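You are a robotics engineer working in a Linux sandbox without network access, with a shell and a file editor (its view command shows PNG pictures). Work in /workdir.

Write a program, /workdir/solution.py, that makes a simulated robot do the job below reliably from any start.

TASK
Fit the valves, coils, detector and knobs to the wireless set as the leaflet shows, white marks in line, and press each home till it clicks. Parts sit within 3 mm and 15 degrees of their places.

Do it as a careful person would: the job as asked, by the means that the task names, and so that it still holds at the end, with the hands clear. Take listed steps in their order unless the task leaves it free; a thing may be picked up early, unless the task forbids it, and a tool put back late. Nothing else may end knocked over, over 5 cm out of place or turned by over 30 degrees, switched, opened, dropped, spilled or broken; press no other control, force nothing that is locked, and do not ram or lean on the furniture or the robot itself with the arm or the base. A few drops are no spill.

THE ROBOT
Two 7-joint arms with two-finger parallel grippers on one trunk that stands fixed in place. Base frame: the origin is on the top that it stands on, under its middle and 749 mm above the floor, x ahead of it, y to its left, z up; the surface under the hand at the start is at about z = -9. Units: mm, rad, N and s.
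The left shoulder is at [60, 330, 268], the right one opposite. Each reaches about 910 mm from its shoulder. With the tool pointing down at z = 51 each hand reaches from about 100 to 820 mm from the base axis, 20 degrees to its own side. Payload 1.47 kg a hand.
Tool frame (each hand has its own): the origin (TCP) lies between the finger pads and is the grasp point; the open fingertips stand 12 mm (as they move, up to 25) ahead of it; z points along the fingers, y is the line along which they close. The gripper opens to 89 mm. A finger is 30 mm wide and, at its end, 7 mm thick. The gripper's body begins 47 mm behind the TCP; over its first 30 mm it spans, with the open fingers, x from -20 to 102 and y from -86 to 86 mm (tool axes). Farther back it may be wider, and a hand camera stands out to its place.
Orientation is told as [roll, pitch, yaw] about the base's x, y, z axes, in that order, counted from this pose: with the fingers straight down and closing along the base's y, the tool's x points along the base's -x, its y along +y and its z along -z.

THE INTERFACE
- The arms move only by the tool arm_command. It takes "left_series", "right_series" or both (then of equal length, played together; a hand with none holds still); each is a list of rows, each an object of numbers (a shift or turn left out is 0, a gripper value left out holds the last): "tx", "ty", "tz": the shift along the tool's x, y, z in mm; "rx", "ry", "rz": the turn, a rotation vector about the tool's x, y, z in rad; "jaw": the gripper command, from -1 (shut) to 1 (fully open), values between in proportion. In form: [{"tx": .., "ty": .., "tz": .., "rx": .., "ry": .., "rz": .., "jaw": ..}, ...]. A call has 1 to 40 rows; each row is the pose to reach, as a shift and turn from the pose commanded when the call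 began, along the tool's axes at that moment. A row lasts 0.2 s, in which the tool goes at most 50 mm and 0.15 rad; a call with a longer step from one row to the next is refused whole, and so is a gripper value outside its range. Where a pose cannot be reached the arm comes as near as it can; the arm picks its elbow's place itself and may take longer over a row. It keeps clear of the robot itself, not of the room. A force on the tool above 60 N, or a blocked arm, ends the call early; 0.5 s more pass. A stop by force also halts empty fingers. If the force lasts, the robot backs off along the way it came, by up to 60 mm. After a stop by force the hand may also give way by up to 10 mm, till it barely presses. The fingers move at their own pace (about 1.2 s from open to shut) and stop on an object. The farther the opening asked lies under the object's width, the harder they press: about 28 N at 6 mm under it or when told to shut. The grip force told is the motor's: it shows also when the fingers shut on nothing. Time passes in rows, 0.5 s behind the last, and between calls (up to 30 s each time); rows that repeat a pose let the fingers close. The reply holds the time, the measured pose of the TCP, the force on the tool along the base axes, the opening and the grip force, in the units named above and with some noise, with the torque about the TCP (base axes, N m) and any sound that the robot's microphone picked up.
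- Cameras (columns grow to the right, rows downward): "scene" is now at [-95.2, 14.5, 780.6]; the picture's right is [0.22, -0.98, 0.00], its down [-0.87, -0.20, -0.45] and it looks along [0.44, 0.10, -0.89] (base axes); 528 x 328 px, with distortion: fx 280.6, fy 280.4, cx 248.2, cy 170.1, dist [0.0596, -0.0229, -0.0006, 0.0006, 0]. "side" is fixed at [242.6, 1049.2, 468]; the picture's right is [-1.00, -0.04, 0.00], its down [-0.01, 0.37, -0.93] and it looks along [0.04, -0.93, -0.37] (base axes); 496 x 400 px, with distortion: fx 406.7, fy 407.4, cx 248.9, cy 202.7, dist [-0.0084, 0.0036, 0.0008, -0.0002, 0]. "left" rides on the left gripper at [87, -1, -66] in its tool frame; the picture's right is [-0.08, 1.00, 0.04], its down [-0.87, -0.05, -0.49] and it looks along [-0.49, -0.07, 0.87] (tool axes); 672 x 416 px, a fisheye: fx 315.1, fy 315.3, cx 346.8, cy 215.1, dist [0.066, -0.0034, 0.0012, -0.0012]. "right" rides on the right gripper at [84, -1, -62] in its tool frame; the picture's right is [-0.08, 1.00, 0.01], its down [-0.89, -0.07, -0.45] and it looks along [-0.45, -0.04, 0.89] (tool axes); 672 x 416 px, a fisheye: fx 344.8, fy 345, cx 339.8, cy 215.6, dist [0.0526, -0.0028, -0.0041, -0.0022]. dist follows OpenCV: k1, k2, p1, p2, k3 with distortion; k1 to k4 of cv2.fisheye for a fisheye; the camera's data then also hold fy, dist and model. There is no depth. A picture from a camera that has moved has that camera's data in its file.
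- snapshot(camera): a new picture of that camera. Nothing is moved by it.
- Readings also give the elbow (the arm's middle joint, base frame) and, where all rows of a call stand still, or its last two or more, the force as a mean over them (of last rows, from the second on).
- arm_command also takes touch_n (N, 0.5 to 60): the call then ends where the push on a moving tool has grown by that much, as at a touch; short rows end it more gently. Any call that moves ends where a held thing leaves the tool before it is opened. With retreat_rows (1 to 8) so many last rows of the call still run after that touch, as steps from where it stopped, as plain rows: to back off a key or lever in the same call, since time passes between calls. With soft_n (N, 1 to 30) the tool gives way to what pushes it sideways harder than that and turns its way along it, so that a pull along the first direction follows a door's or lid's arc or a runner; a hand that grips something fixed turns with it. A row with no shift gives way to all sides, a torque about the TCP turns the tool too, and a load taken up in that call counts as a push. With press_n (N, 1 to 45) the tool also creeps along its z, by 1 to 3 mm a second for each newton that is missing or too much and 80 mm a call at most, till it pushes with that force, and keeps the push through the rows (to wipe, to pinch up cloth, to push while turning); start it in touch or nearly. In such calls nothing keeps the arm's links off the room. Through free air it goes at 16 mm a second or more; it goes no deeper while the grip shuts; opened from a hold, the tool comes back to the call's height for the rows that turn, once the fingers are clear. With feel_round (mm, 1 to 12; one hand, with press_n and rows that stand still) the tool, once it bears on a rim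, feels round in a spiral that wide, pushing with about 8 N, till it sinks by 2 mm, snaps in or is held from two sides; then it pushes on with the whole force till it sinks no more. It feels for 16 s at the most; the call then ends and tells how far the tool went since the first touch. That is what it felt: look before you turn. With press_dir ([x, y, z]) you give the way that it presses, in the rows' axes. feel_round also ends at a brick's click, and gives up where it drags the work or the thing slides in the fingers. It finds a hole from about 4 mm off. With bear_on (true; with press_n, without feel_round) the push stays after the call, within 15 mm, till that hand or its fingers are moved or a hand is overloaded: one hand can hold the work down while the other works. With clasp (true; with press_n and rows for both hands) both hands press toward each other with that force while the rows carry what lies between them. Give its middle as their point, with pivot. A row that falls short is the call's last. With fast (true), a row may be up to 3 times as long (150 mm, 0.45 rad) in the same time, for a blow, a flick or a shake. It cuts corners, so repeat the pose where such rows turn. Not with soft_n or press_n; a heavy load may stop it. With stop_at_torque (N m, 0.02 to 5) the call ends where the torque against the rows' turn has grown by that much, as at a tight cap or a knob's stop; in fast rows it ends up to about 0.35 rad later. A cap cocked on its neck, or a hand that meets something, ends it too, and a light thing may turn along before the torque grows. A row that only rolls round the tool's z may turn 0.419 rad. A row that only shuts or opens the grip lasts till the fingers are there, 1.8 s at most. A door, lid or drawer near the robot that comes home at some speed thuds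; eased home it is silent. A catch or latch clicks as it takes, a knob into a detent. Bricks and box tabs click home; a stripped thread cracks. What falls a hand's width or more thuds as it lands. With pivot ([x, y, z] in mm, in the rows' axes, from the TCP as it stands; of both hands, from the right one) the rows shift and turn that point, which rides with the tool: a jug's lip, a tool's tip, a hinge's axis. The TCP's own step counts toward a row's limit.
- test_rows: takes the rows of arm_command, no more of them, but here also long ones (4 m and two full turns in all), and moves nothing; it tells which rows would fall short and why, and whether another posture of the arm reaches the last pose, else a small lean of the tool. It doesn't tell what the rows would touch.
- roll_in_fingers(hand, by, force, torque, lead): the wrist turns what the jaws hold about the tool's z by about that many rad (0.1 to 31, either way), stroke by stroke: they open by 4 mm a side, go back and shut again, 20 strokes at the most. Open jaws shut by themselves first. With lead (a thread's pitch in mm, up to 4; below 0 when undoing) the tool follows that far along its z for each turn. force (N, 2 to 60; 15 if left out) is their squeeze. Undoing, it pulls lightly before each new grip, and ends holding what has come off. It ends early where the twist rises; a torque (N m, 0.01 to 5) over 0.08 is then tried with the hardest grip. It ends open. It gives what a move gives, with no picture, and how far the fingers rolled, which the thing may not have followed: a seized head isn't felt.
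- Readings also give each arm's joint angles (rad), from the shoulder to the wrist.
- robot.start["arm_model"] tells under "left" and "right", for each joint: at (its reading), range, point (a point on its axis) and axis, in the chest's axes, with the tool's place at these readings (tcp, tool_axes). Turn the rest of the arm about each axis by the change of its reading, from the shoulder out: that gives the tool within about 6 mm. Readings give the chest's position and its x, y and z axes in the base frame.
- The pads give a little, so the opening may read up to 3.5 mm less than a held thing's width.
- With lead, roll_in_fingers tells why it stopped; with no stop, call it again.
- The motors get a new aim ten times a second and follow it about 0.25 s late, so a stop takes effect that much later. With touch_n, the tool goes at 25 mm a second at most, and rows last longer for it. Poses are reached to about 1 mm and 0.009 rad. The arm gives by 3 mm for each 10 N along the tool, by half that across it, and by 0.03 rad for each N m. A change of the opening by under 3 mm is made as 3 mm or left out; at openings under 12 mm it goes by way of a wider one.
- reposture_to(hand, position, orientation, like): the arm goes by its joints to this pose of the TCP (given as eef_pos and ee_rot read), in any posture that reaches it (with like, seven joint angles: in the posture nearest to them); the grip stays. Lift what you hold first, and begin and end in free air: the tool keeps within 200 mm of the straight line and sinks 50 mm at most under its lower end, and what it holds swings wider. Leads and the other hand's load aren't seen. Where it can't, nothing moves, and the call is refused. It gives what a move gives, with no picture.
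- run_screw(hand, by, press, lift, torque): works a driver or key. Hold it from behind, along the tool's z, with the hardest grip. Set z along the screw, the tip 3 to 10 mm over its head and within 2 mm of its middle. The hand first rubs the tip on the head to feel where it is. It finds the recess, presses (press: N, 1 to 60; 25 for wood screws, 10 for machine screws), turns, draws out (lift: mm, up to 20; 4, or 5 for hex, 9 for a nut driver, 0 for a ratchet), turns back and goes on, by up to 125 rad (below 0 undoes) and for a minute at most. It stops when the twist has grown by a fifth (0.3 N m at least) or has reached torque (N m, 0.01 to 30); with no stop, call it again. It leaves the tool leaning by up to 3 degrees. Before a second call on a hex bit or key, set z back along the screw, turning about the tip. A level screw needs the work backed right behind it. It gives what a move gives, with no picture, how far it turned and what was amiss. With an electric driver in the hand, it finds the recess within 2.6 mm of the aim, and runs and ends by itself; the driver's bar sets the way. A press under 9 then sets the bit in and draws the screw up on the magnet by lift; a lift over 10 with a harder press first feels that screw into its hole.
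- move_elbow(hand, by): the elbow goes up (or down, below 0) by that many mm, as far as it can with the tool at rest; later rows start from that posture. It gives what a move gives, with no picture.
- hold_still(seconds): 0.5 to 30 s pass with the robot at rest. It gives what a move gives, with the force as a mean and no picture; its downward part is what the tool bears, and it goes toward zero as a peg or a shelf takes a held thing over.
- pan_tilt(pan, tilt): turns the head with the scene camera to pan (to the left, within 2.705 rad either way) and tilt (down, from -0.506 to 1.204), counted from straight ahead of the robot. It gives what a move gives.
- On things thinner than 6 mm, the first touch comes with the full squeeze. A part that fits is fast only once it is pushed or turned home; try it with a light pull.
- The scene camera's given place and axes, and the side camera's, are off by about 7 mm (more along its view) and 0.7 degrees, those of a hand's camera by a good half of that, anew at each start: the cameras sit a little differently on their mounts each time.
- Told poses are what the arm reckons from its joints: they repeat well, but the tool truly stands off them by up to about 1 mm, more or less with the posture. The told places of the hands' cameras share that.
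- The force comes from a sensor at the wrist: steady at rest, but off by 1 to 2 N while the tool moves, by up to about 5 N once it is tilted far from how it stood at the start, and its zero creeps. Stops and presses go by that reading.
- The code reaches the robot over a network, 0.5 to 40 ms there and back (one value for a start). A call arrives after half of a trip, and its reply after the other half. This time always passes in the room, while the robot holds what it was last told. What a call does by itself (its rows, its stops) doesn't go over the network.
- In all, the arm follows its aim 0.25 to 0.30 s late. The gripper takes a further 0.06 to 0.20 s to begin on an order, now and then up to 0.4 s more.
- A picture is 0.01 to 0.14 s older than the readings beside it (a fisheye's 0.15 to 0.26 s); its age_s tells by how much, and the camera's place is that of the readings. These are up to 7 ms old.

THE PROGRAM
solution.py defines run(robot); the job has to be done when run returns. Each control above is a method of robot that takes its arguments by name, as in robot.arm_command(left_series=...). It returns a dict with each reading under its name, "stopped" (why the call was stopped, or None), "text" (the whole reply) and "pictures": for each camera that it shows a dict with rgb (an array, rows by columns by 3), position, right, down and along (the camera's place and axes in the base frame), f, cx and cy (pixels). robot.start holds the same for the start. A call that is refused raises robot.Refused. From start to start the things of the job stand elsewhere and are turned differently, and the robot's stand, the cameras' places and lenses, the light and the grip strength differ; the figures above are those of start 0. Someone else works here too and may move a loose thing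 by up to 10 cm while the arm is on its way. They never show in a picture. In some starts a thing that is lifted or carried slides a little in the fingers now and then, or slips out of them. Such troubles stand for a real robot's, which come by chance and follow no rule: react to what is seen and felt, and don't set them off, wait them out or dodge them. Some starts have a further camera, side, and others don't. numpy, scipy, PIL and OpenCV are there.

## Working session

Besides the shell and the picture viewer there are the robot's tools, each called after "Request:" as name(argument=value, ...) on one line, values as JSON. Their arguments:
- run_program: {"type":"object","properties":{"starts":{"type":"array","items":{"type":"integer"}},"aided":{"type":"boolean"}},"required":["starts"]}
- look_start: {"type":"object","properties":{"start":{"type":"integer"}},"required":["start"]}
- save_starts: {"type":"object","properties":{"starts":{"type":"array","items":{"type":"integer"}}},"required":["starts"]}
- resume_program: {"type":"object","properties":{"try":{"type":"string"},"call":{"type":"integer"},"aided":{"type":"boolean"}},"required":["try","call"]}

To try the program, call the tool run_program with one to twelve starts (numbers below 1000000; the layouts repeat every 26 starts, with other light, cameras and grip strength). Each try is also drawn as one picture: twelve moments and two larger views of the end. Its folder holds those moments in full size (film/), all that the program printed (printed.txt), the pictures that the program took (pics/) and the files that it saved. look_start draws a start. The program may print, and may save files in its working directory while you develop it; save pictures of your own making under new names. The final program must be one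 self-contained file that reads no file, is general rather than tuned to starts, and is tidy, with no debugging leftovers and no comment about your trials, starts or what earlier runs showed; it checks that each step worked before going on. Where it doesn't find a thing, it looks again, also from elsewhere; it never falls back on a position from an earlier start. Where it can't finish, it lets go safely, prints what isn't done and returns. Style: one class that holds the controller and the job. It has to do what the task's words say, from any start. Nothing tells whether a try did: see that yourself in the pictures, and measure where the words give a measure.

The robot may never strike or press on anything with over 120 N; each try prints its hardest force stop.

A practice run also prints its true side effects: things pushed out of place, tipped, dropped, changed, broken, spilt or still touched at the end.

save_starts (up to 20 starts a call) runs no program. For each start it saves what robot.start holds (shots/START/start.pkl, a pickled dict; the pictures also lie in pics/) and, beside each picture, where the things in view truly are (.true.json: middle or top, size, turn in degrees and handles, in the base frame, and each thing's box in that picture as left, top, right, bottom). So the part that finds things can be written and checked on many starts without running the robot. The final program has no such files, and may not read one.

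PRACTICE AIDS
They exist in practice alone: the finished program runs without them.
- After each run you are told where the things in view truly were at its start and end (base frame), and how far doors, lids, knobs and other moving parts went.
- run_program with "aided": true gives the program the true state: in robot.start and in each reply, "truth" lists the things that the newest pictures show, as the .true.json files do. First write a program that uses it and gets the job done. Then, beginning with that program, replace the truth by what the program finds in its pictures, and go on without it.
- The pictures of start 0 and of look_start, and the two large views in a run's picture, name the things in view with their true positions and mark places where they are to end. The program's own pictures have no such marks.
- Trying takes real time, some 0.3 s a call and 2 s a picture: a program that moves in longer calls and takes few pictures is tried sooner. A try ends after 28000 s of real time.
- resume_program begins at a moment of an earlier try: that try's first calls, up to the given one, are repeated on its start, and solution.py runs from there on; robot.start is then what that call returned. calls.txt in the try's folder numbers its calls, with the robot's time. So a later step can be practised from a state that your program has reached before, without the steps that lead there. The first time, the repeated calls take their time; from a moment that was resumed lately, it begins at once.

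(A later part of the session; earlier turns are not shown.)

```bash
cd /workdir; cat src/b2_vision.py
```

```text
# ---------------------------------------------------------------- seeing

def camera_pose(picture):
    return frame(picture["down"], picture["along"], picture["position"])


def make_view(picture, hand, tool, opening, mount):
    rgb = cv2.GaussianBlur(np.asarray(picture["rgb"], np.float32), (0, 0), 0.6)
    return Record(hand=hand, tool=tool, camera=tool @ mount, rgb=rgb, cast=np.zeros(3),
                  focal=np.array([picture["f"], picture["fy"]]),
                  centre=np.array([picture["cx"], picture["cy"]]),
                  bend=np.r_[picture["dist"][::-1], 1],
                  fingers=[obstacle(hand, apply(tool, points)) for points in finger_shapes(opening)])


def project(view, points):
    """Pixels of points in a fisheye view."""
    local = (points - view.camera[:3, 3]) @ view.camera[:3, :3]
    off_axis = np.hypot(local[..., 0], local[..., 1]) + 1e-9
    angle = np.minimum(np.arctan2(off_axis, local[..., 2]), 1.4)
    bent = angle * np.polyval(view.bend, angle ** 2)
    return local[..., :2] * (bent / off_axis)[..., None] * view.focal + view.centre


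def rays_through(view, pixels):
    flat, angles = (pixels - view.centre) / view.focal, np.linspace(0, 1.4, 200)
    angle = np.interp(norm(flat), angles * np.polyval(view.bend, angles ** 2), angles)[:, None]
    return np.c_[unit(flat) * np.sin(angle), np.cos(angle)] @ view.camera[:3, :3].T


def in_frame(view, pixels, border=4):
    inside = (pixels > border) & (pixels < np.array(view.rgb.shape[1::-1]) - 1 - border)
    return inside.all(-1) & (norm((pixels - view.centre) / view.focal) < 1.02)


def sample(image, pixels):
    """An image's values at a two-dimensional array of pixels."""
    return cv2.remap(image, pixels.astype(np.float32), None, cv2.INTER_LINEAR,
                     borderMode=cv2.BORDER_REPLICATE)


def tone(rgb):
    """Lightness and two colour contrasts, in which exposure and colour cast are mere offsets."""
    return np.log(np.asarray(rgb, np.float32) + 10) @ TONE_AXES.T


def finger_shapes(opening):
    half, tip = opening / 2, tip_ahead(opening)
    for side in (-1, 1):
        yield np.r_[box((0, side * (half + 3.5), tip), (32, 9, 2)),
                    box((0, side * (half + 8), tip - 40), (34, 18, 2))]
        yield box((0, side * (half + 22), tip - 58), (36, 46, 38))


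def uncovered(view, obstacles, margin):
    """A mask of the pixels that show neither the fingers nor any of the obstacles."""
    mask = np.ones(view.rgb.shape[:2], np.float32)
    for thing in view.fingers + obstacles:
        corners = thing.points[ConvexHull(thing.points).simplices]
        edges = np.linspace(corners, np.roll(corners, -1, 1), 6, axis=2)
        for facet in project(view, edges.reshape(len(corners), -1, 3)).round().astype(np.int32):
            cv2.fillPoly(mask, [facet], 0)
    return cv2.erode(mask, np.ones((2 * margin + 1,) * 2))


def plan_view(views, low, high, height, pitch, obstacles=()):
    """The tones of a level plane, each spot from the views that look most steeply down on it."""
    axes = [np.arange(low[i], high[i], pitch) for i in (0, 1)]
    points = grid(*axes, [height]).reshape(len(axes[0]), -1, 3)
    layers = np.zeros((len(views), *points.shape), np.float16)
    worth = layers[..., 0].copy()
    for index, view in enumerate(views):
        pixels = project(view, points)
        seen = in_frame(view, pixels) * sample(uncovered(view, list(obstacles), 3), pixels)
        central = 1 - 0.3 * norm((pixels - view.centre) / view.focal) ** 2
        layers[index] = tone(sample(view.rgb, pixels)) - view.cast
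        worth[index] = seen * central * unit(view.camera[:3, 3] - points)[..., 2] ** 2
    return Record(views=views, points=points, pitch=pitch, layers=layers, worth=worth,
                  tones=fused(layers, worth))


def fused(layers, worth):
    """For each spot the median of its three best layers, or the best if there are fewer, or 0."""
    order = np.argsort(-worth, 0)[:3]
    order = np.where(np.take_along_axis(worth, order, 0) > 0.3, order, order[0])
    tones = np.median(np.float32(np.take_along_axis(layers, order[..., None], 0)), 0)
    return tones * (worth.max(0) > 0.1)[..., None]


def even_out(views):
    """Finds the casts with which the views agree and the table top has the tone zero."""
    plan = plan_view(views, (0, -700), (900, 700), 0, 15)
    rows, differences = [np.ones(len(views))], [np.zeros(3)]
    for i, j in itertools.combinations(range(len(views)), 2):
        both = (plan.worth[i] > 0.3) & (plan.worth[j] > 0.3)
        if both.sum() > 50:
            rows.append(np.sqrt(both.sum()) * np.subtract(*np.eye(len(views))[[i, j]]))
            differences.append(rows[-1][i] * np.median((plan.layers[i] - plan.layers[j])[both], 0))
    casts = np.linalg.lstsq(rows, differences, rcond=None)[0]
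    near = (abs(plan.points - 320 * X) < 300).all(2)
    tones = fused(plan.layers - casts[:, None, None], plan.worth)[near]
    alike = norm(tones - tones[:, None]) < 0.06
    table = tones[alike[alike.sum(1).argmax()]].mean(0)
    for view, cast in zip(views, casts):
        view.cast = view.cast + cast + table


def table_top(plan):
    """The sides of the table top: they lie round the largest stretch that has its tone."""
    plain = (norm(plan.tones * (0.15, 1, 1)) < 0.11) & (plan.worth.max(0) > 0.1)
    plain = cv2.morphologyEx(np.uint8(plain), cv2.MORPH_OPEN, np.ones((3, 3)))
    _, labels, stats, _ = cv2.connectedComponentsWithStats(plain)
    areas = np.r_[0, stats[1:, cv2.CC_STAT_AREA]]
    return faces_of(plan.points[areas[labels] > 0.1 * areas.max()][:, :2])


def floor_plan(views, low, high, floor, pitch, covers=(), above=15):
    """A plan of what lies on a floor, with the light on that floor made even."""
    covers = [cover for cover in covers if not 0 < cover.high[2] + 2 - floor.height < 22 or floor.height < 30]
    plan = plan_view(views, low, high, floor.height + above, pitch, covers)
    plan.floor, plan.covers, plan.layers = floor, covers, None
    plan.seen = (plan.worth.max(0) > 0.1) & (distance_to(floor.sides, plan.points[..., :2]) < 5)
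    tones = raw = plan.tones - np.float32(floor.tone)
    for slack in (0.4, 0.25, 0.15, 0.12):
        bare = np.float32(plan.seen * np.exp(-norm(tones / (slack, 0.1, 0.1)) ** 2))[..., None]
        sums = np.dstack([bare * raw, bare])
        for _ in range(3):
            sums = cv2.blur(sums, (int(80 / pitch) | 1,) * 2)
        tones = raw - sums[..., :3] / (sums[..., 3:] + 1e-4)
    plan.tones = tones * plan.seen[..., None]
    return plan


def template(model, pose, pitch, way, ground):
    """A model and its shadow, seen along a way on the plane z = 0: tones against a ground, and weights."""
    pieces = [(apply(pose, piece.points), piece.material) for piece in model]
    pieces.sort(key=lambda piece: (piece[1] != "glass", piece[1] not in ("mirror", "metal"),
                                   -piece[0].mean(0) @ way))
    flats = [(points - points[:, 2:] * way / way[2])[:, 1::-1] * 3 / pitch for points, _ in pieces]
    half = (abs(np.concatenate(flats)).max(0) / 3 + 10 / pitch).astype(int) + 1
    canvas = np.zeros((*(6 * half[::-1] + 3), 4), np.float32)
    for flat, (_, material) in zip(flats, pieces):
        corners = (flat + 3 * half + 1).round().astype(np.int32)
        cv2.fillConvexPoly(canvas, cv2.convexHull(corners), (*np.subtract(TONES[material], ground), 1))
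    canvas[..., 0] -= 0.8 * (1 - canvas[..., 3]) * cv2.GaussianBlur(canvas[..., 3], (0, 0), 24 / pitch)
    canvas = cv2.GaussianBlur(canvas, (0, 0), 2.2)[1::3, 1::3]
    tones, cover = canvas[..., :3], canvas[..., 3]
    rim = cv2.dilate(cover, cv2.getStructuringElement(cv2.MORPH_ELLIPSE, (int(18 / pitch) | 1,) * 2))
    weight = (cover + rim) / (cover + rim).sum()
    tones[..., 0] -= (weight * tones[..., 0]).sum()
    return tones, weight


def matches(plan, model, poses, count=4, way=-Z):
    """The best places in a plan for a model in any of the poses, as (score up to 1, pose)."""
    def swept(layer, kernel):
        return cv2.filter2D(layer, -1, kernel, borderType=cv2.BORDER_CONSTANT)

    image = cv2.GaussianBlur(np.float32(plan.tones), (0, 0), 0.6)
    squares = (image ** 2).sum(2)
    best, which = np.full(image.shape[:2], -1, np.float32), np.zeros(image.shape[:2], int)
    for index, pose in enumerate(shift(-plan.points[0, 0] * Z) @ poses):
        tones, weight = template(model, pose, plan.pitch, way, plan.floor.tone)
        common = sum(swept(image[..., i], weight * tones[..., i]) for i in range(3))
        contrast = swept(squares, weight) - swept(image[..., 0], weight) ** 2
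        score = 2 * common / (contrast + (weight * norm(tones) ** 2).sum())
        which[score > best], best = index, np.maximum(score, best)
    found = []
    for _ in range(count):
        spot = np.unravel_index(best.argmax(), best.shape)
        found.append((float(best[spot]), shift(plan.points[spot] * (1, 1, 0)) @ poses[which[spot]]))
        best[norm(plan.points - plan.points[spot]) < 0.5 * plan.pitch * min(weight.shape)] = -1
    return found


def outline(view, model, pose, obstacles, shortest):
    """Visible points on the outlines of a model's pieces, their tangents and their pieces."""
    eye = apply(inverse(pose), view.camera[:3, 3])
    rows = [np.zeros((0, 7))]
    for index, piece in enumerate(model):
        if not piece.edged:
            continue
        rays = piece.points - eye
        local = rays @ frame(view.camera[:3, 1] @ pose[:3, :3], rays.mean(0), 0)[:3, :3]
        flat = local[:, :2] / local[:, 2:] * view.focal
        ring = cv2.convexHull(flat.astype(np.float32), returnPoints=False)[:, 0]
        ring = np.r_[ring, ring[0]]
        run = np.r_[0, np.cumsum(norm(np.diff(flat[ring], axis=0)))]
        if run[-1] > shortest:
            count = int(np.clip(run[-1] / 3, 6, 80))
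            at = np.interp((np.arange(count) + 0.5) * run[-1] / count, run, np.arange(len(run)))
            a, b = piece.points[ring[at.astype(int)]], piece.points[ring[at.astype(int) + 1]]
            rows.append(np.c_[a + (b - a) * (at % 1)[:, None], unit(b - a), np.full(count, index)])
    rows = np.concatenate(rows)
    rows = rows[in_frame(view, project(view, apply(pose, rows[:, :3])))]
    for index, piece in enumerate(model):
        if piece.faces is not None:
            rows = rows[(rows[:, 6] == index) | ~hidden_by(piece.faces, eye, rows[:, :3])]
    for thing in view.fingers + list(obstacles):
        rows = rows[~hidden_by(thing.faces @ pose, eye, rows[:, :3])]
    return apply(pose, rows[:, :3]), rows[:, 3:6] @ pose[:3, :3].T, rows[:, 6].astype(int)


def edges(view, model, pose, reach, obstacles=()):
    """Where a view shows edges within reach (pixels) of a model's outline.

    For each point of the outline: how far out its edge lies, how clear that edge is, and by
    how many pixels the point goes outward for each millimetre that it is moved.
    """
    points, tangents, pieces = outline(view, model, pose, obstacles, 6 * reach)
    vague = np.array([piece.material in ("glass", "hole") for piece in model])[pieces]
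    found = Record(points=points, slopes=points, gaps=0.0 * vague, clear=0.0 * vague, sharp=~vague)
    found.pieces = pieces  # DEV
    if not len(points):
        return found
    pixels = project(view, points)
    rates = (project(view, points[:, None] + 0.01 * np.eye(3)) - pixels[:, None]) / 0.01
    along = unit((tangents[:, None] @ rates)[:, 0])
    normals = along[:, ::-1] * (1, -1)
    offsets = np.arange(-reach - 2, reach + 2.1, 0.5)
    lines = pixels[:, None] + normals[:, None] * offsets[:, None]
    rgb = np.mean([sample(view.rgb, lines + side * along[:, None]) for side in (-1, 0, 1)], 0)
    tones, light, offsets = tone(rgb), rgb ** 2.2, offsets[2:-1] - 0.25
    steps, rises = tones[:, :-3] - tones[:, 3:], light[:, :-3] - light[:, 3:]
    wanted = unit(np.array([TONES[piece.material] for piece in model]) * (0.6, 1, 1))[pieces]
    strength = np.where(vague[:, None], 0.5 * norm(steps), (steps @ wanted[..., None])[..., 0])
    peak = np.arange(len(points)), (strength / (1 + (offsets / reach) ** 2)).argmax(1)
    rise = (rises @ unit(rises[peak])[..., None])[..., 0] * (abs(offsets - offsets[peak[1], None]) < 1.8)
    share = np.maximum(rise - 0.5 * rise.max(1, keepdims=True), 1e-9)
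    found.slopes, found.gaps = (rates @ normals[..., None])[..., 0], share @ offsets / share.sum(1)
    found.clear = np.clip(strength[peak] / 0.06 - 0.3, 0, 1) * (abs(found.gaps) < reach)
    return found


def twist_rows(found, pivot, axes):
    """For each edge: pixels outward for a shift along each axis, and for a turn about it."""
    return np.c_[found.slopes @ axes, np.cross(found.points - pivot, found.slopes) @ axes]


def robust_step(rows, gaps, clear, reach, spread, so_far):
    """The step that closes most gaps while the sum of all steps stays within its spread."""
    step, prior = np.zeros(len(spread)), (0.6 * reach / np.asarray(spread)) ** 2
    for width in (1.0, 0.5, 0.3, 0.3):
        weighted = rows.T * clear / (1 + ((rows @ step - gaps) / (width * reach)) ** 2) ** 2
        step = np.linalg.solve(weighted @ rows + np.diag(prior), weighted @ gaps - prior * so_far)
    return step


def fit(views, model, pose, spread, reaches, obstacles=(), axes=np.eye(3)):
    """Lays a model's outline on the edges in some views; gives the pose and the share that fits.

    spread tells how far the pose may be off: three shifts along the axes, three turns about them.
    """
    middle, so_far = model[0].points.mean(0), np.zeros(6)
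    for reach in reaches:
        found = [edges(view, model, pose, reach, obstacles) for view in views]
        pivot = apply(pose, middle)
        rows = np.concatenate([twist_rows(some, pivot, axes) for some in found])
        gaps, clear, sharp = np.concatenate([(some.gaps, some.clear, some.sharp) for some in found], 1)
        step = robust_step(rows, gaps, clear * (0.4 + 0.6 * sharp), reach, spread, so_far)
        pose, so_far = shift(axes @ step[:3]) @ turn(axes @ step[3:], pivot) @ pose, so_far + step
    return pose, (clear * sharp * (abs(rows @ step - gaps) < 0.6 * reach)).sum() / (sharp.sum() + 5)


def settle(views, model, pose, obstacles):
    """Fits a thing that rests as in a pose, but may be shifted and turned."""
    return fit(views, model, pose, (8, 8, 0.05, 5e-4, 5e-4, 0.3), (11, 7, 4, 3, 2), obstacles)


def settle_askew(views, part, pose, floor, obstacles):
    """As settle, unless the views plainly show that the part leans or lies on something."""
    best, middle = settle(views, part.model, pose, obstacles), apply(pose, part.middle)
    nearer = views[0].camera[:3, 3] - middle
    to_beat = best[1] + 0.1
    for lift, lean in itertools.product((2, 13), np.r_[[0 * Z], 0.3 * heading(circle(5))]):
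        guess = shift(lift * nearer / nearer[2]) @ turn(lean, middle) @ pose
        found = fit(views, part.model, guess, (6, 6, 6, 0.15, 0.15, 0.2), (9, 6, 4, 3, 2), obstacles)
        if found[1] > to_beat and -2.5 < apply(found[0], part.hull)[:, 2].min() - floor.height < 30:
            best, to_beat = found, found[1]
    return best


def calibrate(views, mounts, deck, scale, reaches):
    """Fits the deck's pose, the set's scale and the cameras' mounts to views of the set."""
    spread = np.r_[20, 20, 20, 1e-5, 1e-5, 0.1, 0.05, np.tile([3, 3, 3, 0.006, 0.006, 0.006], 2),
                   np.full(3 * len(views), 0.5)]
    so_far, mounts = np.zeros(len(spread)), dict(mounts)
    for reach in reaches:
        model, rows, found = scaled(set_model(), scale), [], []
        for index, view in enumerate(views):
            own, mount = slice(19 + 3 * index, 22 + 3 * index), 7 + 6 * HANDS.index(view.hand)
            view.camera = shift(so_far[own]) @ view.tool @ mounts[view.hand]
            found.append(edges(view, model, deck, reach))
            block = np.zeros((len(found[-1].gaps), len(spread)))
            block[:, :6] = twist_rows(found[-1], deck[:3, 3], np.eye(3))
            block[:, 6] = (found[-1].slopes * (found[-1].points - deck[:3, 3])).sum(1)
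            block[:, mount:mount + 6] = -twist_rows(found[-1], view.camera[:3, 3], view.camera[:3, :3])
            block[:, own] = -found[-1].slopes
            rows.append(block)
        gaps, clear = np.concatenate([(some.gaps, some.clear) for some in found], 1)
        step = robust_step(np.concatenate(rows), gaps, clear, reach, spread, so_far)
        deck, scale = shift(step[:3]) @ turn(step[3:6], deck[:3, 3]) @ deck, scale * (1 + step[6])
        for hand, change in zip(HANDS, step[7:19].reshape(2, 6)):
            mounts[hand] = mounts[hand] @ shift(change[:3]) @ turn(change[3:])
        so_far += step
    return mounts, deck, scale, np.mean(clear * (abs(gaps) < 1.2))


def has_colour(views, piece, pose):
    """Whether the hue of a strongly coloured piece is to be seen at its place."""
    wanted = np.array(TONES[piece.material][1:])
    points = apply(pose, 0.8 * piece.points + 0.2 * piece.points.mean(0))[None]
    seen = [np.median(tone(sample(view.rgb, project(view, points)))[0] - view.cast, 0)[1:]
            for view in views]
    return norm(wanted) < 0.5 or (seen @ unit(wanted) / (norm(seen) + 0.03)).max() > 0.78


def mark_angle(views, part, pose, scale):
    """How far a part is turned about its axis from a pose, by its white mark, and how plainly."""
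    if part.kind == "valve":
        spots, facing = grid([0], [-14.9], np.arange(13, 29, 2.5)), -Y
    else:
        spots, facing = np.r_[grid([0], [5, 7, 9], [24]), grid([0], [15.5, 18, 20.5], [6])], Z
    angles = circle(180)
    poses = pose @ turn(np.outer(angles, Z))
    whiter = unit(np.subtract(TONES["white"], TONES[part.model[0].material]))
    total, count = np.zeros(180), np.full(180, 2.0)
    for view in views:
        eye = view.camera[:3, 3]
        lines = [apply(poses, scale * spots + x * X) for x in (0, -3, 3)]
        middle, *sides = [tone(sample(view.rgb, project(view, line))) @ whiter for line in lines]
        seen = (unit(eye - lines[0]) * (poses[:, None, :3, :3] @ facing)).sum(2) > 0.25
        seen &= in_frame(view, project(view, lines[0]))
        for faces in [finger.faces for finger in view.fingers] + [part.model[1].faces @ inverse(pose)]:
            seen &= ~hidden_by(faces, eye, lines[0].reshape(-1, 3)).reshape(seen.shape)
        total += (seen * (middle - np.maximum(*sides))).sum(1)
        count += seen.sum(1)
    return angles[(total / count).argmax()], (total / count).max()


def shared_features(views):
    """The places of print and other patterns that two of the views show."""
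    sift, matcher = cv2.SIFT_create(1200, contrastThreshold=0.02), cv2.BFMatcher(crossCheck=True)
    seen, places = [], []
    for view in views:
        grey = np.uint8(np.clip(view.rgb.mean(2) * 150 / np.exp(view.cast[0] / 0.9), 0, 255))
        keys, looks = sift.detectAndCompute(grey, np.uint8(uncovered(view, [], 4)))
        if len(keys) > 1:
            seen.append((view.camera[:3, 3], rays_through(view, cv2.KeyPoint_convert(keys)), looks))
    for (eye, rays, looks), (other_eye, other_rays, other_looks) in itertools.combinations(seen, 2):
        i, j = np.array([(m.queryIdx, m.trainIdx) for m in matcher.match(looks, other_looks)]).T
        across = np.cross(rays[i], other_rays[j])
        depth = (np.cross(other_eye - eye, other_rays[j]) * across).sum(1) / (norm(across) ** 2 + 1e-9)
        meet = (abs(unit(across) @ (other_eye - eye)) < 1.5) & (norm(across) > 0.15) & (depth > 80)
        places.append(eye + rays[i][meet] * depth[meet, None])
    return np.concatenate(places)


def leaflet_shape(features, table):
    """The wedge that the leaflet's stand fills, from the features that lie on its leaning board."""
    points, lean = features[abs(features[:, 2] - table - 165) < 135] - table * Z, np.tan(deg(30))
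    backs = heading(circle(720))
    depths = np.round((backs @ points.T - lean * points[:, 2]) / 5)
    counts = [np.unique(row, return_counts=True) for row in depths]
    best = np.argmax([count.max(initial=0) for _, count in counts])
    if counts[best][1].max(initial=0) < 40:
        return None
    depth = counts[best][0][counts[best][1].argmax()]
    stand = frame(backs[best], Z, table * Z)
    board = points[abs(depths[best] - depth) <= 1] @ stand[:3, :3]
    board = board[abs(board[:, 0] - np.percentile(board[:, 0], (2, 98)).mean()) < 240]
    left, right = np.sort(board[:, 0])[[8, -9]]
    width = max(right - left + 32, 750 - (right - left))
    wedge = [(x, y, z) for x in (-width / 2, width / 2)
             for y, z in ((0, 0), (300 * lean, 300), (205, 300), (205, 0))]
    return apply(stand @ shift(((left + right) / 2, np.median(board[:, 1] - lean * board[:, 2]), 0)), wedge)
```

```bash
cd /workdir; cat src/a_geometry.py src/b1_things.py src/d_const.py
```

```text
"""Fits the knobs, the detector, the coils and the valves to the wireless set.

The hand cameras survey the table and are calibrated on the set's deck. Each part is
found by fitting its outline, taken with a grip from which it can be turned upright,
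measured again in the fingers above its socket, and pressed home till it clicks.
Lengths are in mm, angles in rad; a pose is a 4 x 4 matrix.
"""
import itertools
from types import SimpleNamespace as Record

import cv2
import numpy as np
from scipy.spatial import ConvexHull, cKDTree
from scipy.spatial.transform import Rotation

HANDS = ("left", "right")
SIDE = {"left": 1, "right": -1}
OTHER = {"left": "right", "right": "left"}
X, Y, Z = np.eye(3)
FINGERS_DOWN = np.diag([-1.0, 1.0, -1.0, 1.0])
FULL_OPENING = 88.8
deg = np.radians


# ---------------------------------------------------------------- geometry

def norm(v):
    return np.linalg.norm(v, axis=-1)


def unit(v):
    return np.asarray(v) / (norm(v)[..., None] + 1e-12)


def shift(v):
    """Pose (or poses) of a pure translation."""
    v = np.asarray(v, float)
    pose = np.tile(np.eye(4), v.shape[:-1] + (1, 1))
    pose[..., :3, 3] = v
    return pose


def turn(vector, about=(0, 0, 0)):
    """Pose (or poses) of a rotation vector's turn about a point."""
    rotation = Rotation.from_rotvec(vector).as_matrix()
    pose = shift(about - rotation @ about)
    pose[..., :3, :3] = rotation
    return pose


def frame(y, z, origin):
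    """Pose with the given z axis and a y axis as near to y as can be."""
    z = unit(z)
    x = unit(np.cross(y, z))
    pose = shift(np.broadcast_to(origin, x.shape))
    pose[..., :3, :3] = np.stack(np.broadcast_arrays(x, np.cross(z, x), z), -1)
    return pose


def inverse(pose):
    return np.linalg.inv(pose)


def apply(pose, points):
    """Points (n x 3) or one point, moved by a pose or by each of many."""
    points = np.asarray(points, float)
    if points.ndim == 1:
        return pose[..., :3, :3] @ points + pose[..., :3, 3]
    return points @ np.swapaxes(pose[..., :3, :3], -1, -2) + pose[..., None, :3, 3]


def rotation_of(pose):
    return Rotation.from_matrix(pose[..., :3, :3]).as_rotvec()


def apart(a, b, at=(0, 0, 0)):
    """Distance (of the point at) and angle between two poses."""
    return norm(apply(a, at) - apply(b, at)), norm(rotation_of(inverse(a) @ b))


def circle(count):
    return np.arange(count) * 2 * np.pi / count


def heading(angle):
    return np.stack([np.cos(angle), np.sin(angle), 0 * angle], -1)


def grid(*axes):
    return np.stack(np.meshgrid(*axes, indexing="ij"), -1).reshape(-1, len(axes)).astype(float)


def box(middle, size, bevel=0.0):
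    corners = grid(*[(-0.5, 0.5)] * 3)
    cuts = 2 * bevel * (1 - np.eye(3)) if bevel else np.zeros((1, 3))
    return np.concatenate([corners * (size - cut) + middle for cut in cuts])


def lathe(profile, at=(0, 0, 0), axis=2, sides=32):
    """Corners of a body of revolution with a profile of (radius, height) pairs."""
    rings = [heading(circle(sides)) * radius + Z * height for radius, height in profile]
    return np.roll(np.concatenate(rings), axis - 2, axis=1) + at


def faces_of(points):
    """Outward planes (normal, offset) of the convex body round some points."""
    return np.unique(ConvexHull(points).equations.round(4), axis=0)


def roll_pitch_yaw(pose):
    yaw = np.arctan2(pose[1, 0], pose[0, 0])
    rest = turn(-yaw * Z) @ pose
    return np.r_[np.arctan2(-rest[1, 2], rest[1, 1]), np.arctan2(-rest[2, 0], rest[0, 0]), yaw]


def distance_to(faces, points):
    """Distance of points from a convex body: never too large, negative inside."""
    return (points @ faces[:, :-1].T + faces[:, -1]).max(-1)


def hidden_by(faces, eye, points):
    """Which points a convex body hides from the eye."""
    rays = points - eye
    slope = rays @ faces[:, :3].T
    cross = -(faces[:, :3] @ eye + faces[:, 3]) / np.where(abs(slope) < 1e-9, 1e-9, slope)
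    enter = np.where(slope < -1e-9, cross, 0).max(1)
    leave = np.where(slope < -1e-9, np.inf, cross).min(1)
    return (enter < leave) & (enter < 1 - 0.4 / norm(rays))


# ---------------------------------------------------------------- the things, at nominal size

# Lightness, red over green and yellow over blue, as logarithms against the table top.
TONE_AXES = np.float32([[0.3, 0.3, 0.3], [0.9, -0.9, 0], [0.5, 0.5, -1]])
TONES = {"white": (0.4, 0, -0.1), "black": (-0.82, 0, -0.1), "deck": (-0.55, 0, -0.12),
         "red": (-0.5, 0.85, 0.4), "yellow": (-0.25, 0.1, 1.15), "green": (-0.5, -0.7, -0.05),
         "blue": (-0.38, -0.35, -0.92), "orange": (-0.35, 0.45, 0.62), "purple": (-0.5, 0.24, -0.55),
         "brown": (-0.52, 0.27, 0.24), "wood": (-0.07, 0.15, 0.3), "brass": (-0.25, 0.15, 0.55),
         "glass": (-0.18, 0, 0), "mirror": (-0.3, 0, -0.05), "metal": (-0.35, -0.02, -0.1),
         "tube": (-0.08, 0, -0.1), "hole": (-0.7, 0, 0)}
VALVE_SOCKETS = {"red": (-56, 44, 0), "yellow": (6, 44, 0), "green": (68, 44, 0), "blue": (130, 44, 0)}
PLUG_SOCKETS = {"white": (-56, -36, 12.7), "purple": (-125, -36, 12.7), "orange": (-125, 44, 12.7)}
DIALS = (14, -38, 0), (130, -38, 0)
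SMALL_SHAFT = (72, -38, 0)
COIL_RADII = {"purple": 23, "orange": 29}
DECK_HEIGHT = 66.8


def solid(material, points, edged=True, hides=True):
    """A convex piece of a thing: edged if its outline shows, hides if it covers what is behind."""
    return Record(material=material, points=points, edged=edged,
                  faces=faces_of(points) if hides else None)


def mark(material, points):
    return solid(material, points, hides=False)


def scaled(model, scale):
    return [solid(piece.material, piece.points * scale, piece.edged, piece.faces is not None)
            for piece in model]


def set_model():
    """The set, from the middle of its deck, with y towards the row of valves."""
    model = [solid("deck", box((0, 0, -0.3), (336, 166, 0.2)), edged=False, hides=False)]
    for colour, at in VALVE_SOCKETS.items():
        model += [mark(colour, lathe([(24.5, 0.2)], at)),
                  solid("black", lathe([(18, 0), (18, 16.2)], at, sides=16), edged=False),
                  mark("white", lathe([(18.5, 16.7)], at)), mark("black", lathe([(15.4, 16.8)], at)),
                  mark("white", box(at - 23.2 * Y + 0.4 * Z, (2.6, 13.9, 0)))]
    for colour, at in PLUG_SOCKETS.items():
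        pin = 16 if colour == "white" else 9
        model.append(solid(colour, box(at - 6.35 * Z, (2 * pin + 22, 22, 12.7), 0.5)))
        model += [mark("black", lathe([(2.25, 0.05)], at + x * X, sides=12)) for x in (-pin, pin)]
    for at in DIALS:
        model.append(mark("white", np.array([(0, 23.45, 0), (-4.3, 32.2, 0), (4.3, 32.2, 0)]) + at))
        model += [mark("white", apply(turn(deg(angle) * Z), box(26 * Y, (1.2, 4.3, 0))) + at)
                  for angle in range(-120, 121, 15) if angle]
    return model


def pins(half_span):
    return [solid("brass", lathe([(2, 0), (2, -10), (1.2, -12)], x * X, sides=12))
            for x in (-half_span, half_span)]


def tuning_knob_model():
    return [solid("black", lathe([(22, 0), (22, 3), (20.5, 4.6), (14, 5.7)])),
            solid("black", lathe([(13.6, 5.5), (13.6, 23), (12.8, 24)])),
            mark("white", box((0, 6, 24.2), (2.6, 9.5, 0))),
            mark("white", box((0, 18.2, 5.6), (2.6, 8.1, 0)))]


def small_knob_model():
    return [solid("brown", lathe([(12, 0), (12, 21.4), (8, 23.4)])), mark("black", lathe([(3.2, -0.1)]))]


def detector_model():
    posts = [solid("brass", box((x, 0, 23.5), (5, 16, 19), 0.8)) for x in (-17.5, 17.5)]
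    tube = solid("tube", lathe([(7, -15), (7, 15)], 24 * Z, axis=0, sides=12), edged=False)
    return [solid("black", box(7 * Z, (50, 18, 14), 0.8)), tube] + posts + pins(16)


def coil_model(colour, radius):
    middle, half = (radius + 12) * Z, 6 + radius / 15
    ring = [(radius - 0.6, -half), (radius, 1 - half), (radius, half - 1), (radius - 0.6, half)]
    holes = [mark("hole", lathe([(radius - 12, 1.01 * y)], middle, axis=1)) for y in (-half, half)]
    return [solid(colour, lathe(ring, middle, axis=1)),
            solid("black", box(7 * Z, (34, 18, 14), 0.8))] + holes + pins(9)


def valve_model(colour):
    bulb = [(13.3, 30), (17.5, 54), (18, 60), (17.8, 66), (15.6, 73), (13, 77), (8, 81), (2, 83)]
    return [solid(colour, lathe([(13.3, 0), (14.8, 1.5), (14.8, 30)])),
            solid("mirror", lathe(bulb[4:], sides=24), edged=False),
            solid("metal", lathe([(6.8, 43), (6.8, 69)], sides=12)),
            mark("glass", lathe(bulb, sides=24))]


def resting(hull, tilt, turns, height=0.0):
    """Poses in which a thing rests at a height, so tilted, with its middle over the origin."""
    tipped = turn(deg(tilt) * X)
    points = apply(tipped, hull)
    foot = np.r_[(points.min(0) + points.max(0))[:2] / 2, points[:, 2].min() - height]
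    return turn(np.outer(turns, Z)) @ shift(-foot) @ tipped


def make_thing(name, model, scale, rests, **more):
    model = scaled(model, scale)
    points = np.concatenate([piece.points for piece in model])
    outward = unit(grid(*[(-1, -0.4, 0, 0.4, 1)] * 3))
    hull = points[np.unique((points @ outward.T).argmax(0))]
    return Record(name=name, model=model, hull=hull, middle=(hull.min(0) + hull.max(0)) / 2,
                  rests=[resting(hull, *rest) for rest in rests], pose=None, **more)


def stands(thing):
    return thing.pose[2, 2] > 0.9


def make_blocks(scale):
    turns = circle(30) / 2
    return [make_thing("valve block", [solid("wood", box(0, (125, 130, 12)))], scale, [(0, turns)]),
            make_thing("coil block", [solid("wood", box(0, (150, 80, 20)))], scale,
                       [(0, turns), (90, turns)])]


def grips_for(model, width, waist, sides, leans, bites, twists=(0,)):
    """Tool poses in a part's frame that grip its waist, and a cost for how poor a grip each is."""
    lean, twist, bite, slide = grid(deg(leans), deg(twists), bites, (-10, -5, 0, 5, 10)).T[..., None]
    tip = tip_ahead(width)
    poses = (shift(waist * Z) @ turn(twist * Y) @ turn(lean * X) @ frame(X, -Z, 0)
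             @ shift(slide * X + (bite - tip) * Z))
    pads = grid(np.linspace(-15, 15, 7), (-width / 2 - 2, width / 2 + 2), tip - np.arange(0, 30, 5))
    palm = grid((-18, 0, 18), (-20, 0, 20), [-45])
    points = apply(poses, np.r_[pads, palm])
    bodies = [faces_of(piece.points) for piece in model if np.ptp(piece.points, axis=0).min() > 0]
    free = np.all([distance_to(faces, points).min(1) > 1.5 for faces in bodies], 0)
    cost = 0.004 * slide ** 2 + 0.03 * (max(bites) - bite) ** 2 + abs(twist)
    poses = turn(np.outer(circle(sides), Z))[:, None] @ poses[free]
    return Record(poses=poses.reshape(-1, 4, 4), cost=np.tile(cost[free, 0], sides))


def fingertip_poses():
    """Tool poses in which the shut fingertips touch the origin from above."""
    leans = turn(deg(grid((0, -20, 20), (0, -20, 20, -40, 40, -55, 55), [0])))
    poses = (frame(heading(circle(12)), -Z, 0)[:, None] @ leans).reshape(-1, 4, 4)
    return poses @ shift(np.sign(poses[:, 2, :3].round(2)) * (15, 7, tip_ahead(0)))


def probes():
    """Spots round the aim at which to feel for a seat: across and along the line in which the fingers close."""
    spots = grid(range(-4, 5), range(-2, 3)) @ [[1.7, 0], [0.85, 1.5]]
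    return spots[np.argsort(norm(spots * (1, 1.6)), kind="stable")[:21]]


def varied(grips, cost, count=10):
    """Indices of the cheapest grips, no two of them turned alike."""
    order = np.argsort(cost)[:np.isfinite(cost).sum()]
    first = np.unique((20 * grips[order, :3, :3]).round().astype(int), axis=0, return_index=True)[1]
    return order[np.sort(first)[:count]]


def make_parts(scale):
    """The parts in the leaflet's order, each with its seat on the deck and how deep it enters."""
    def part(name, model, rests, seat, entry, width, waist, *ways):
        kind = name.split()[1]
        thing = make_thing(name, model, scale, rests, kind=kind, seat=shift(scale * np.array(seat)),
                           entry=scale * entry, width=scale * width, waist=scale * waist,
                           fitted=False, moves=0, misses=0,
                           marked=kind == "valve" or name == "tuning knob")
        thing.grips = grips_for(thing.model, thing.width, thing.waist, *ways)
        return thing

    upright = [(0, [0])]
    in_block = [(0, circle(12) / 2, 8 * scale)]
    knob_ways = 12, (-55, -45, -30, -15, 0, 15, 30, 45, 55), (-1, 1, 3, 5, 7)
    plug_ways = 2, (-120, -90, -70, -55, -45, -35, -25, 0, 25, 55, 70, 90, 120), (4, 7, 10)
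    valve_ways = 24, (-115, -90, -70, -55, -40, -25, 0, 25, 45, 70, 90, 115), (3, 7, 11)
    parts = [part("tuning knob", tuning_knob_model(), [(0, circle(18)), (110, circle(18))], at + Z, 13.3, 27, 16, *knob_ways)
             for at in DIALS]
    parts += [part("small knob", small_knob_model(), upright + [(90, circle(12))], SMALL_SHAFT + Z, 13.3, 24, 14, *knob_ways),
              part("crystal detector", detector_model(), [(90, circle(24))] + in_block,
                   PLUG_SOCKETS["white"], 12, 40, 26, *plug_ways)]
    parts += [part(colour + " coil", coil_model(colour, radius), [(91.2, circle(24))] + in_block,
                   PLUG_SOCKETS[colour], 12, 2 * radius, radius + 12, *plug_ways, (0, -25, 25, -50, 50))
              for colour, radius in COIL_RADII.items()]
    return parts + [part(colour + " valve", valve_model(colour), [(87, circle(24))] + upright, at, 16.7,
                         36, 61, *valve_ways) for colour, at in VALVE_SOCKETS.items()]


# ---------------------------------------------------------------- the job

PARKED = np.array([-1.45, -0.25, 0.0, 1.8, 0.0, 1.6, 0.0])
# What the left camera looks at in a survey (x, y, the picture's turn); the right one mirrors it.
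SURVEY = [(150, 540, 270), (480, 520, 270), (760, 330, 180), (720, 0, 180), (450, 200, 180),
          (380, -40, 90), (250, 230, 90), (110, 90, 180)]
LIFT, RUNG, HOVER, PLAY = 55.0, 40.0, 12.0, 4.5
```

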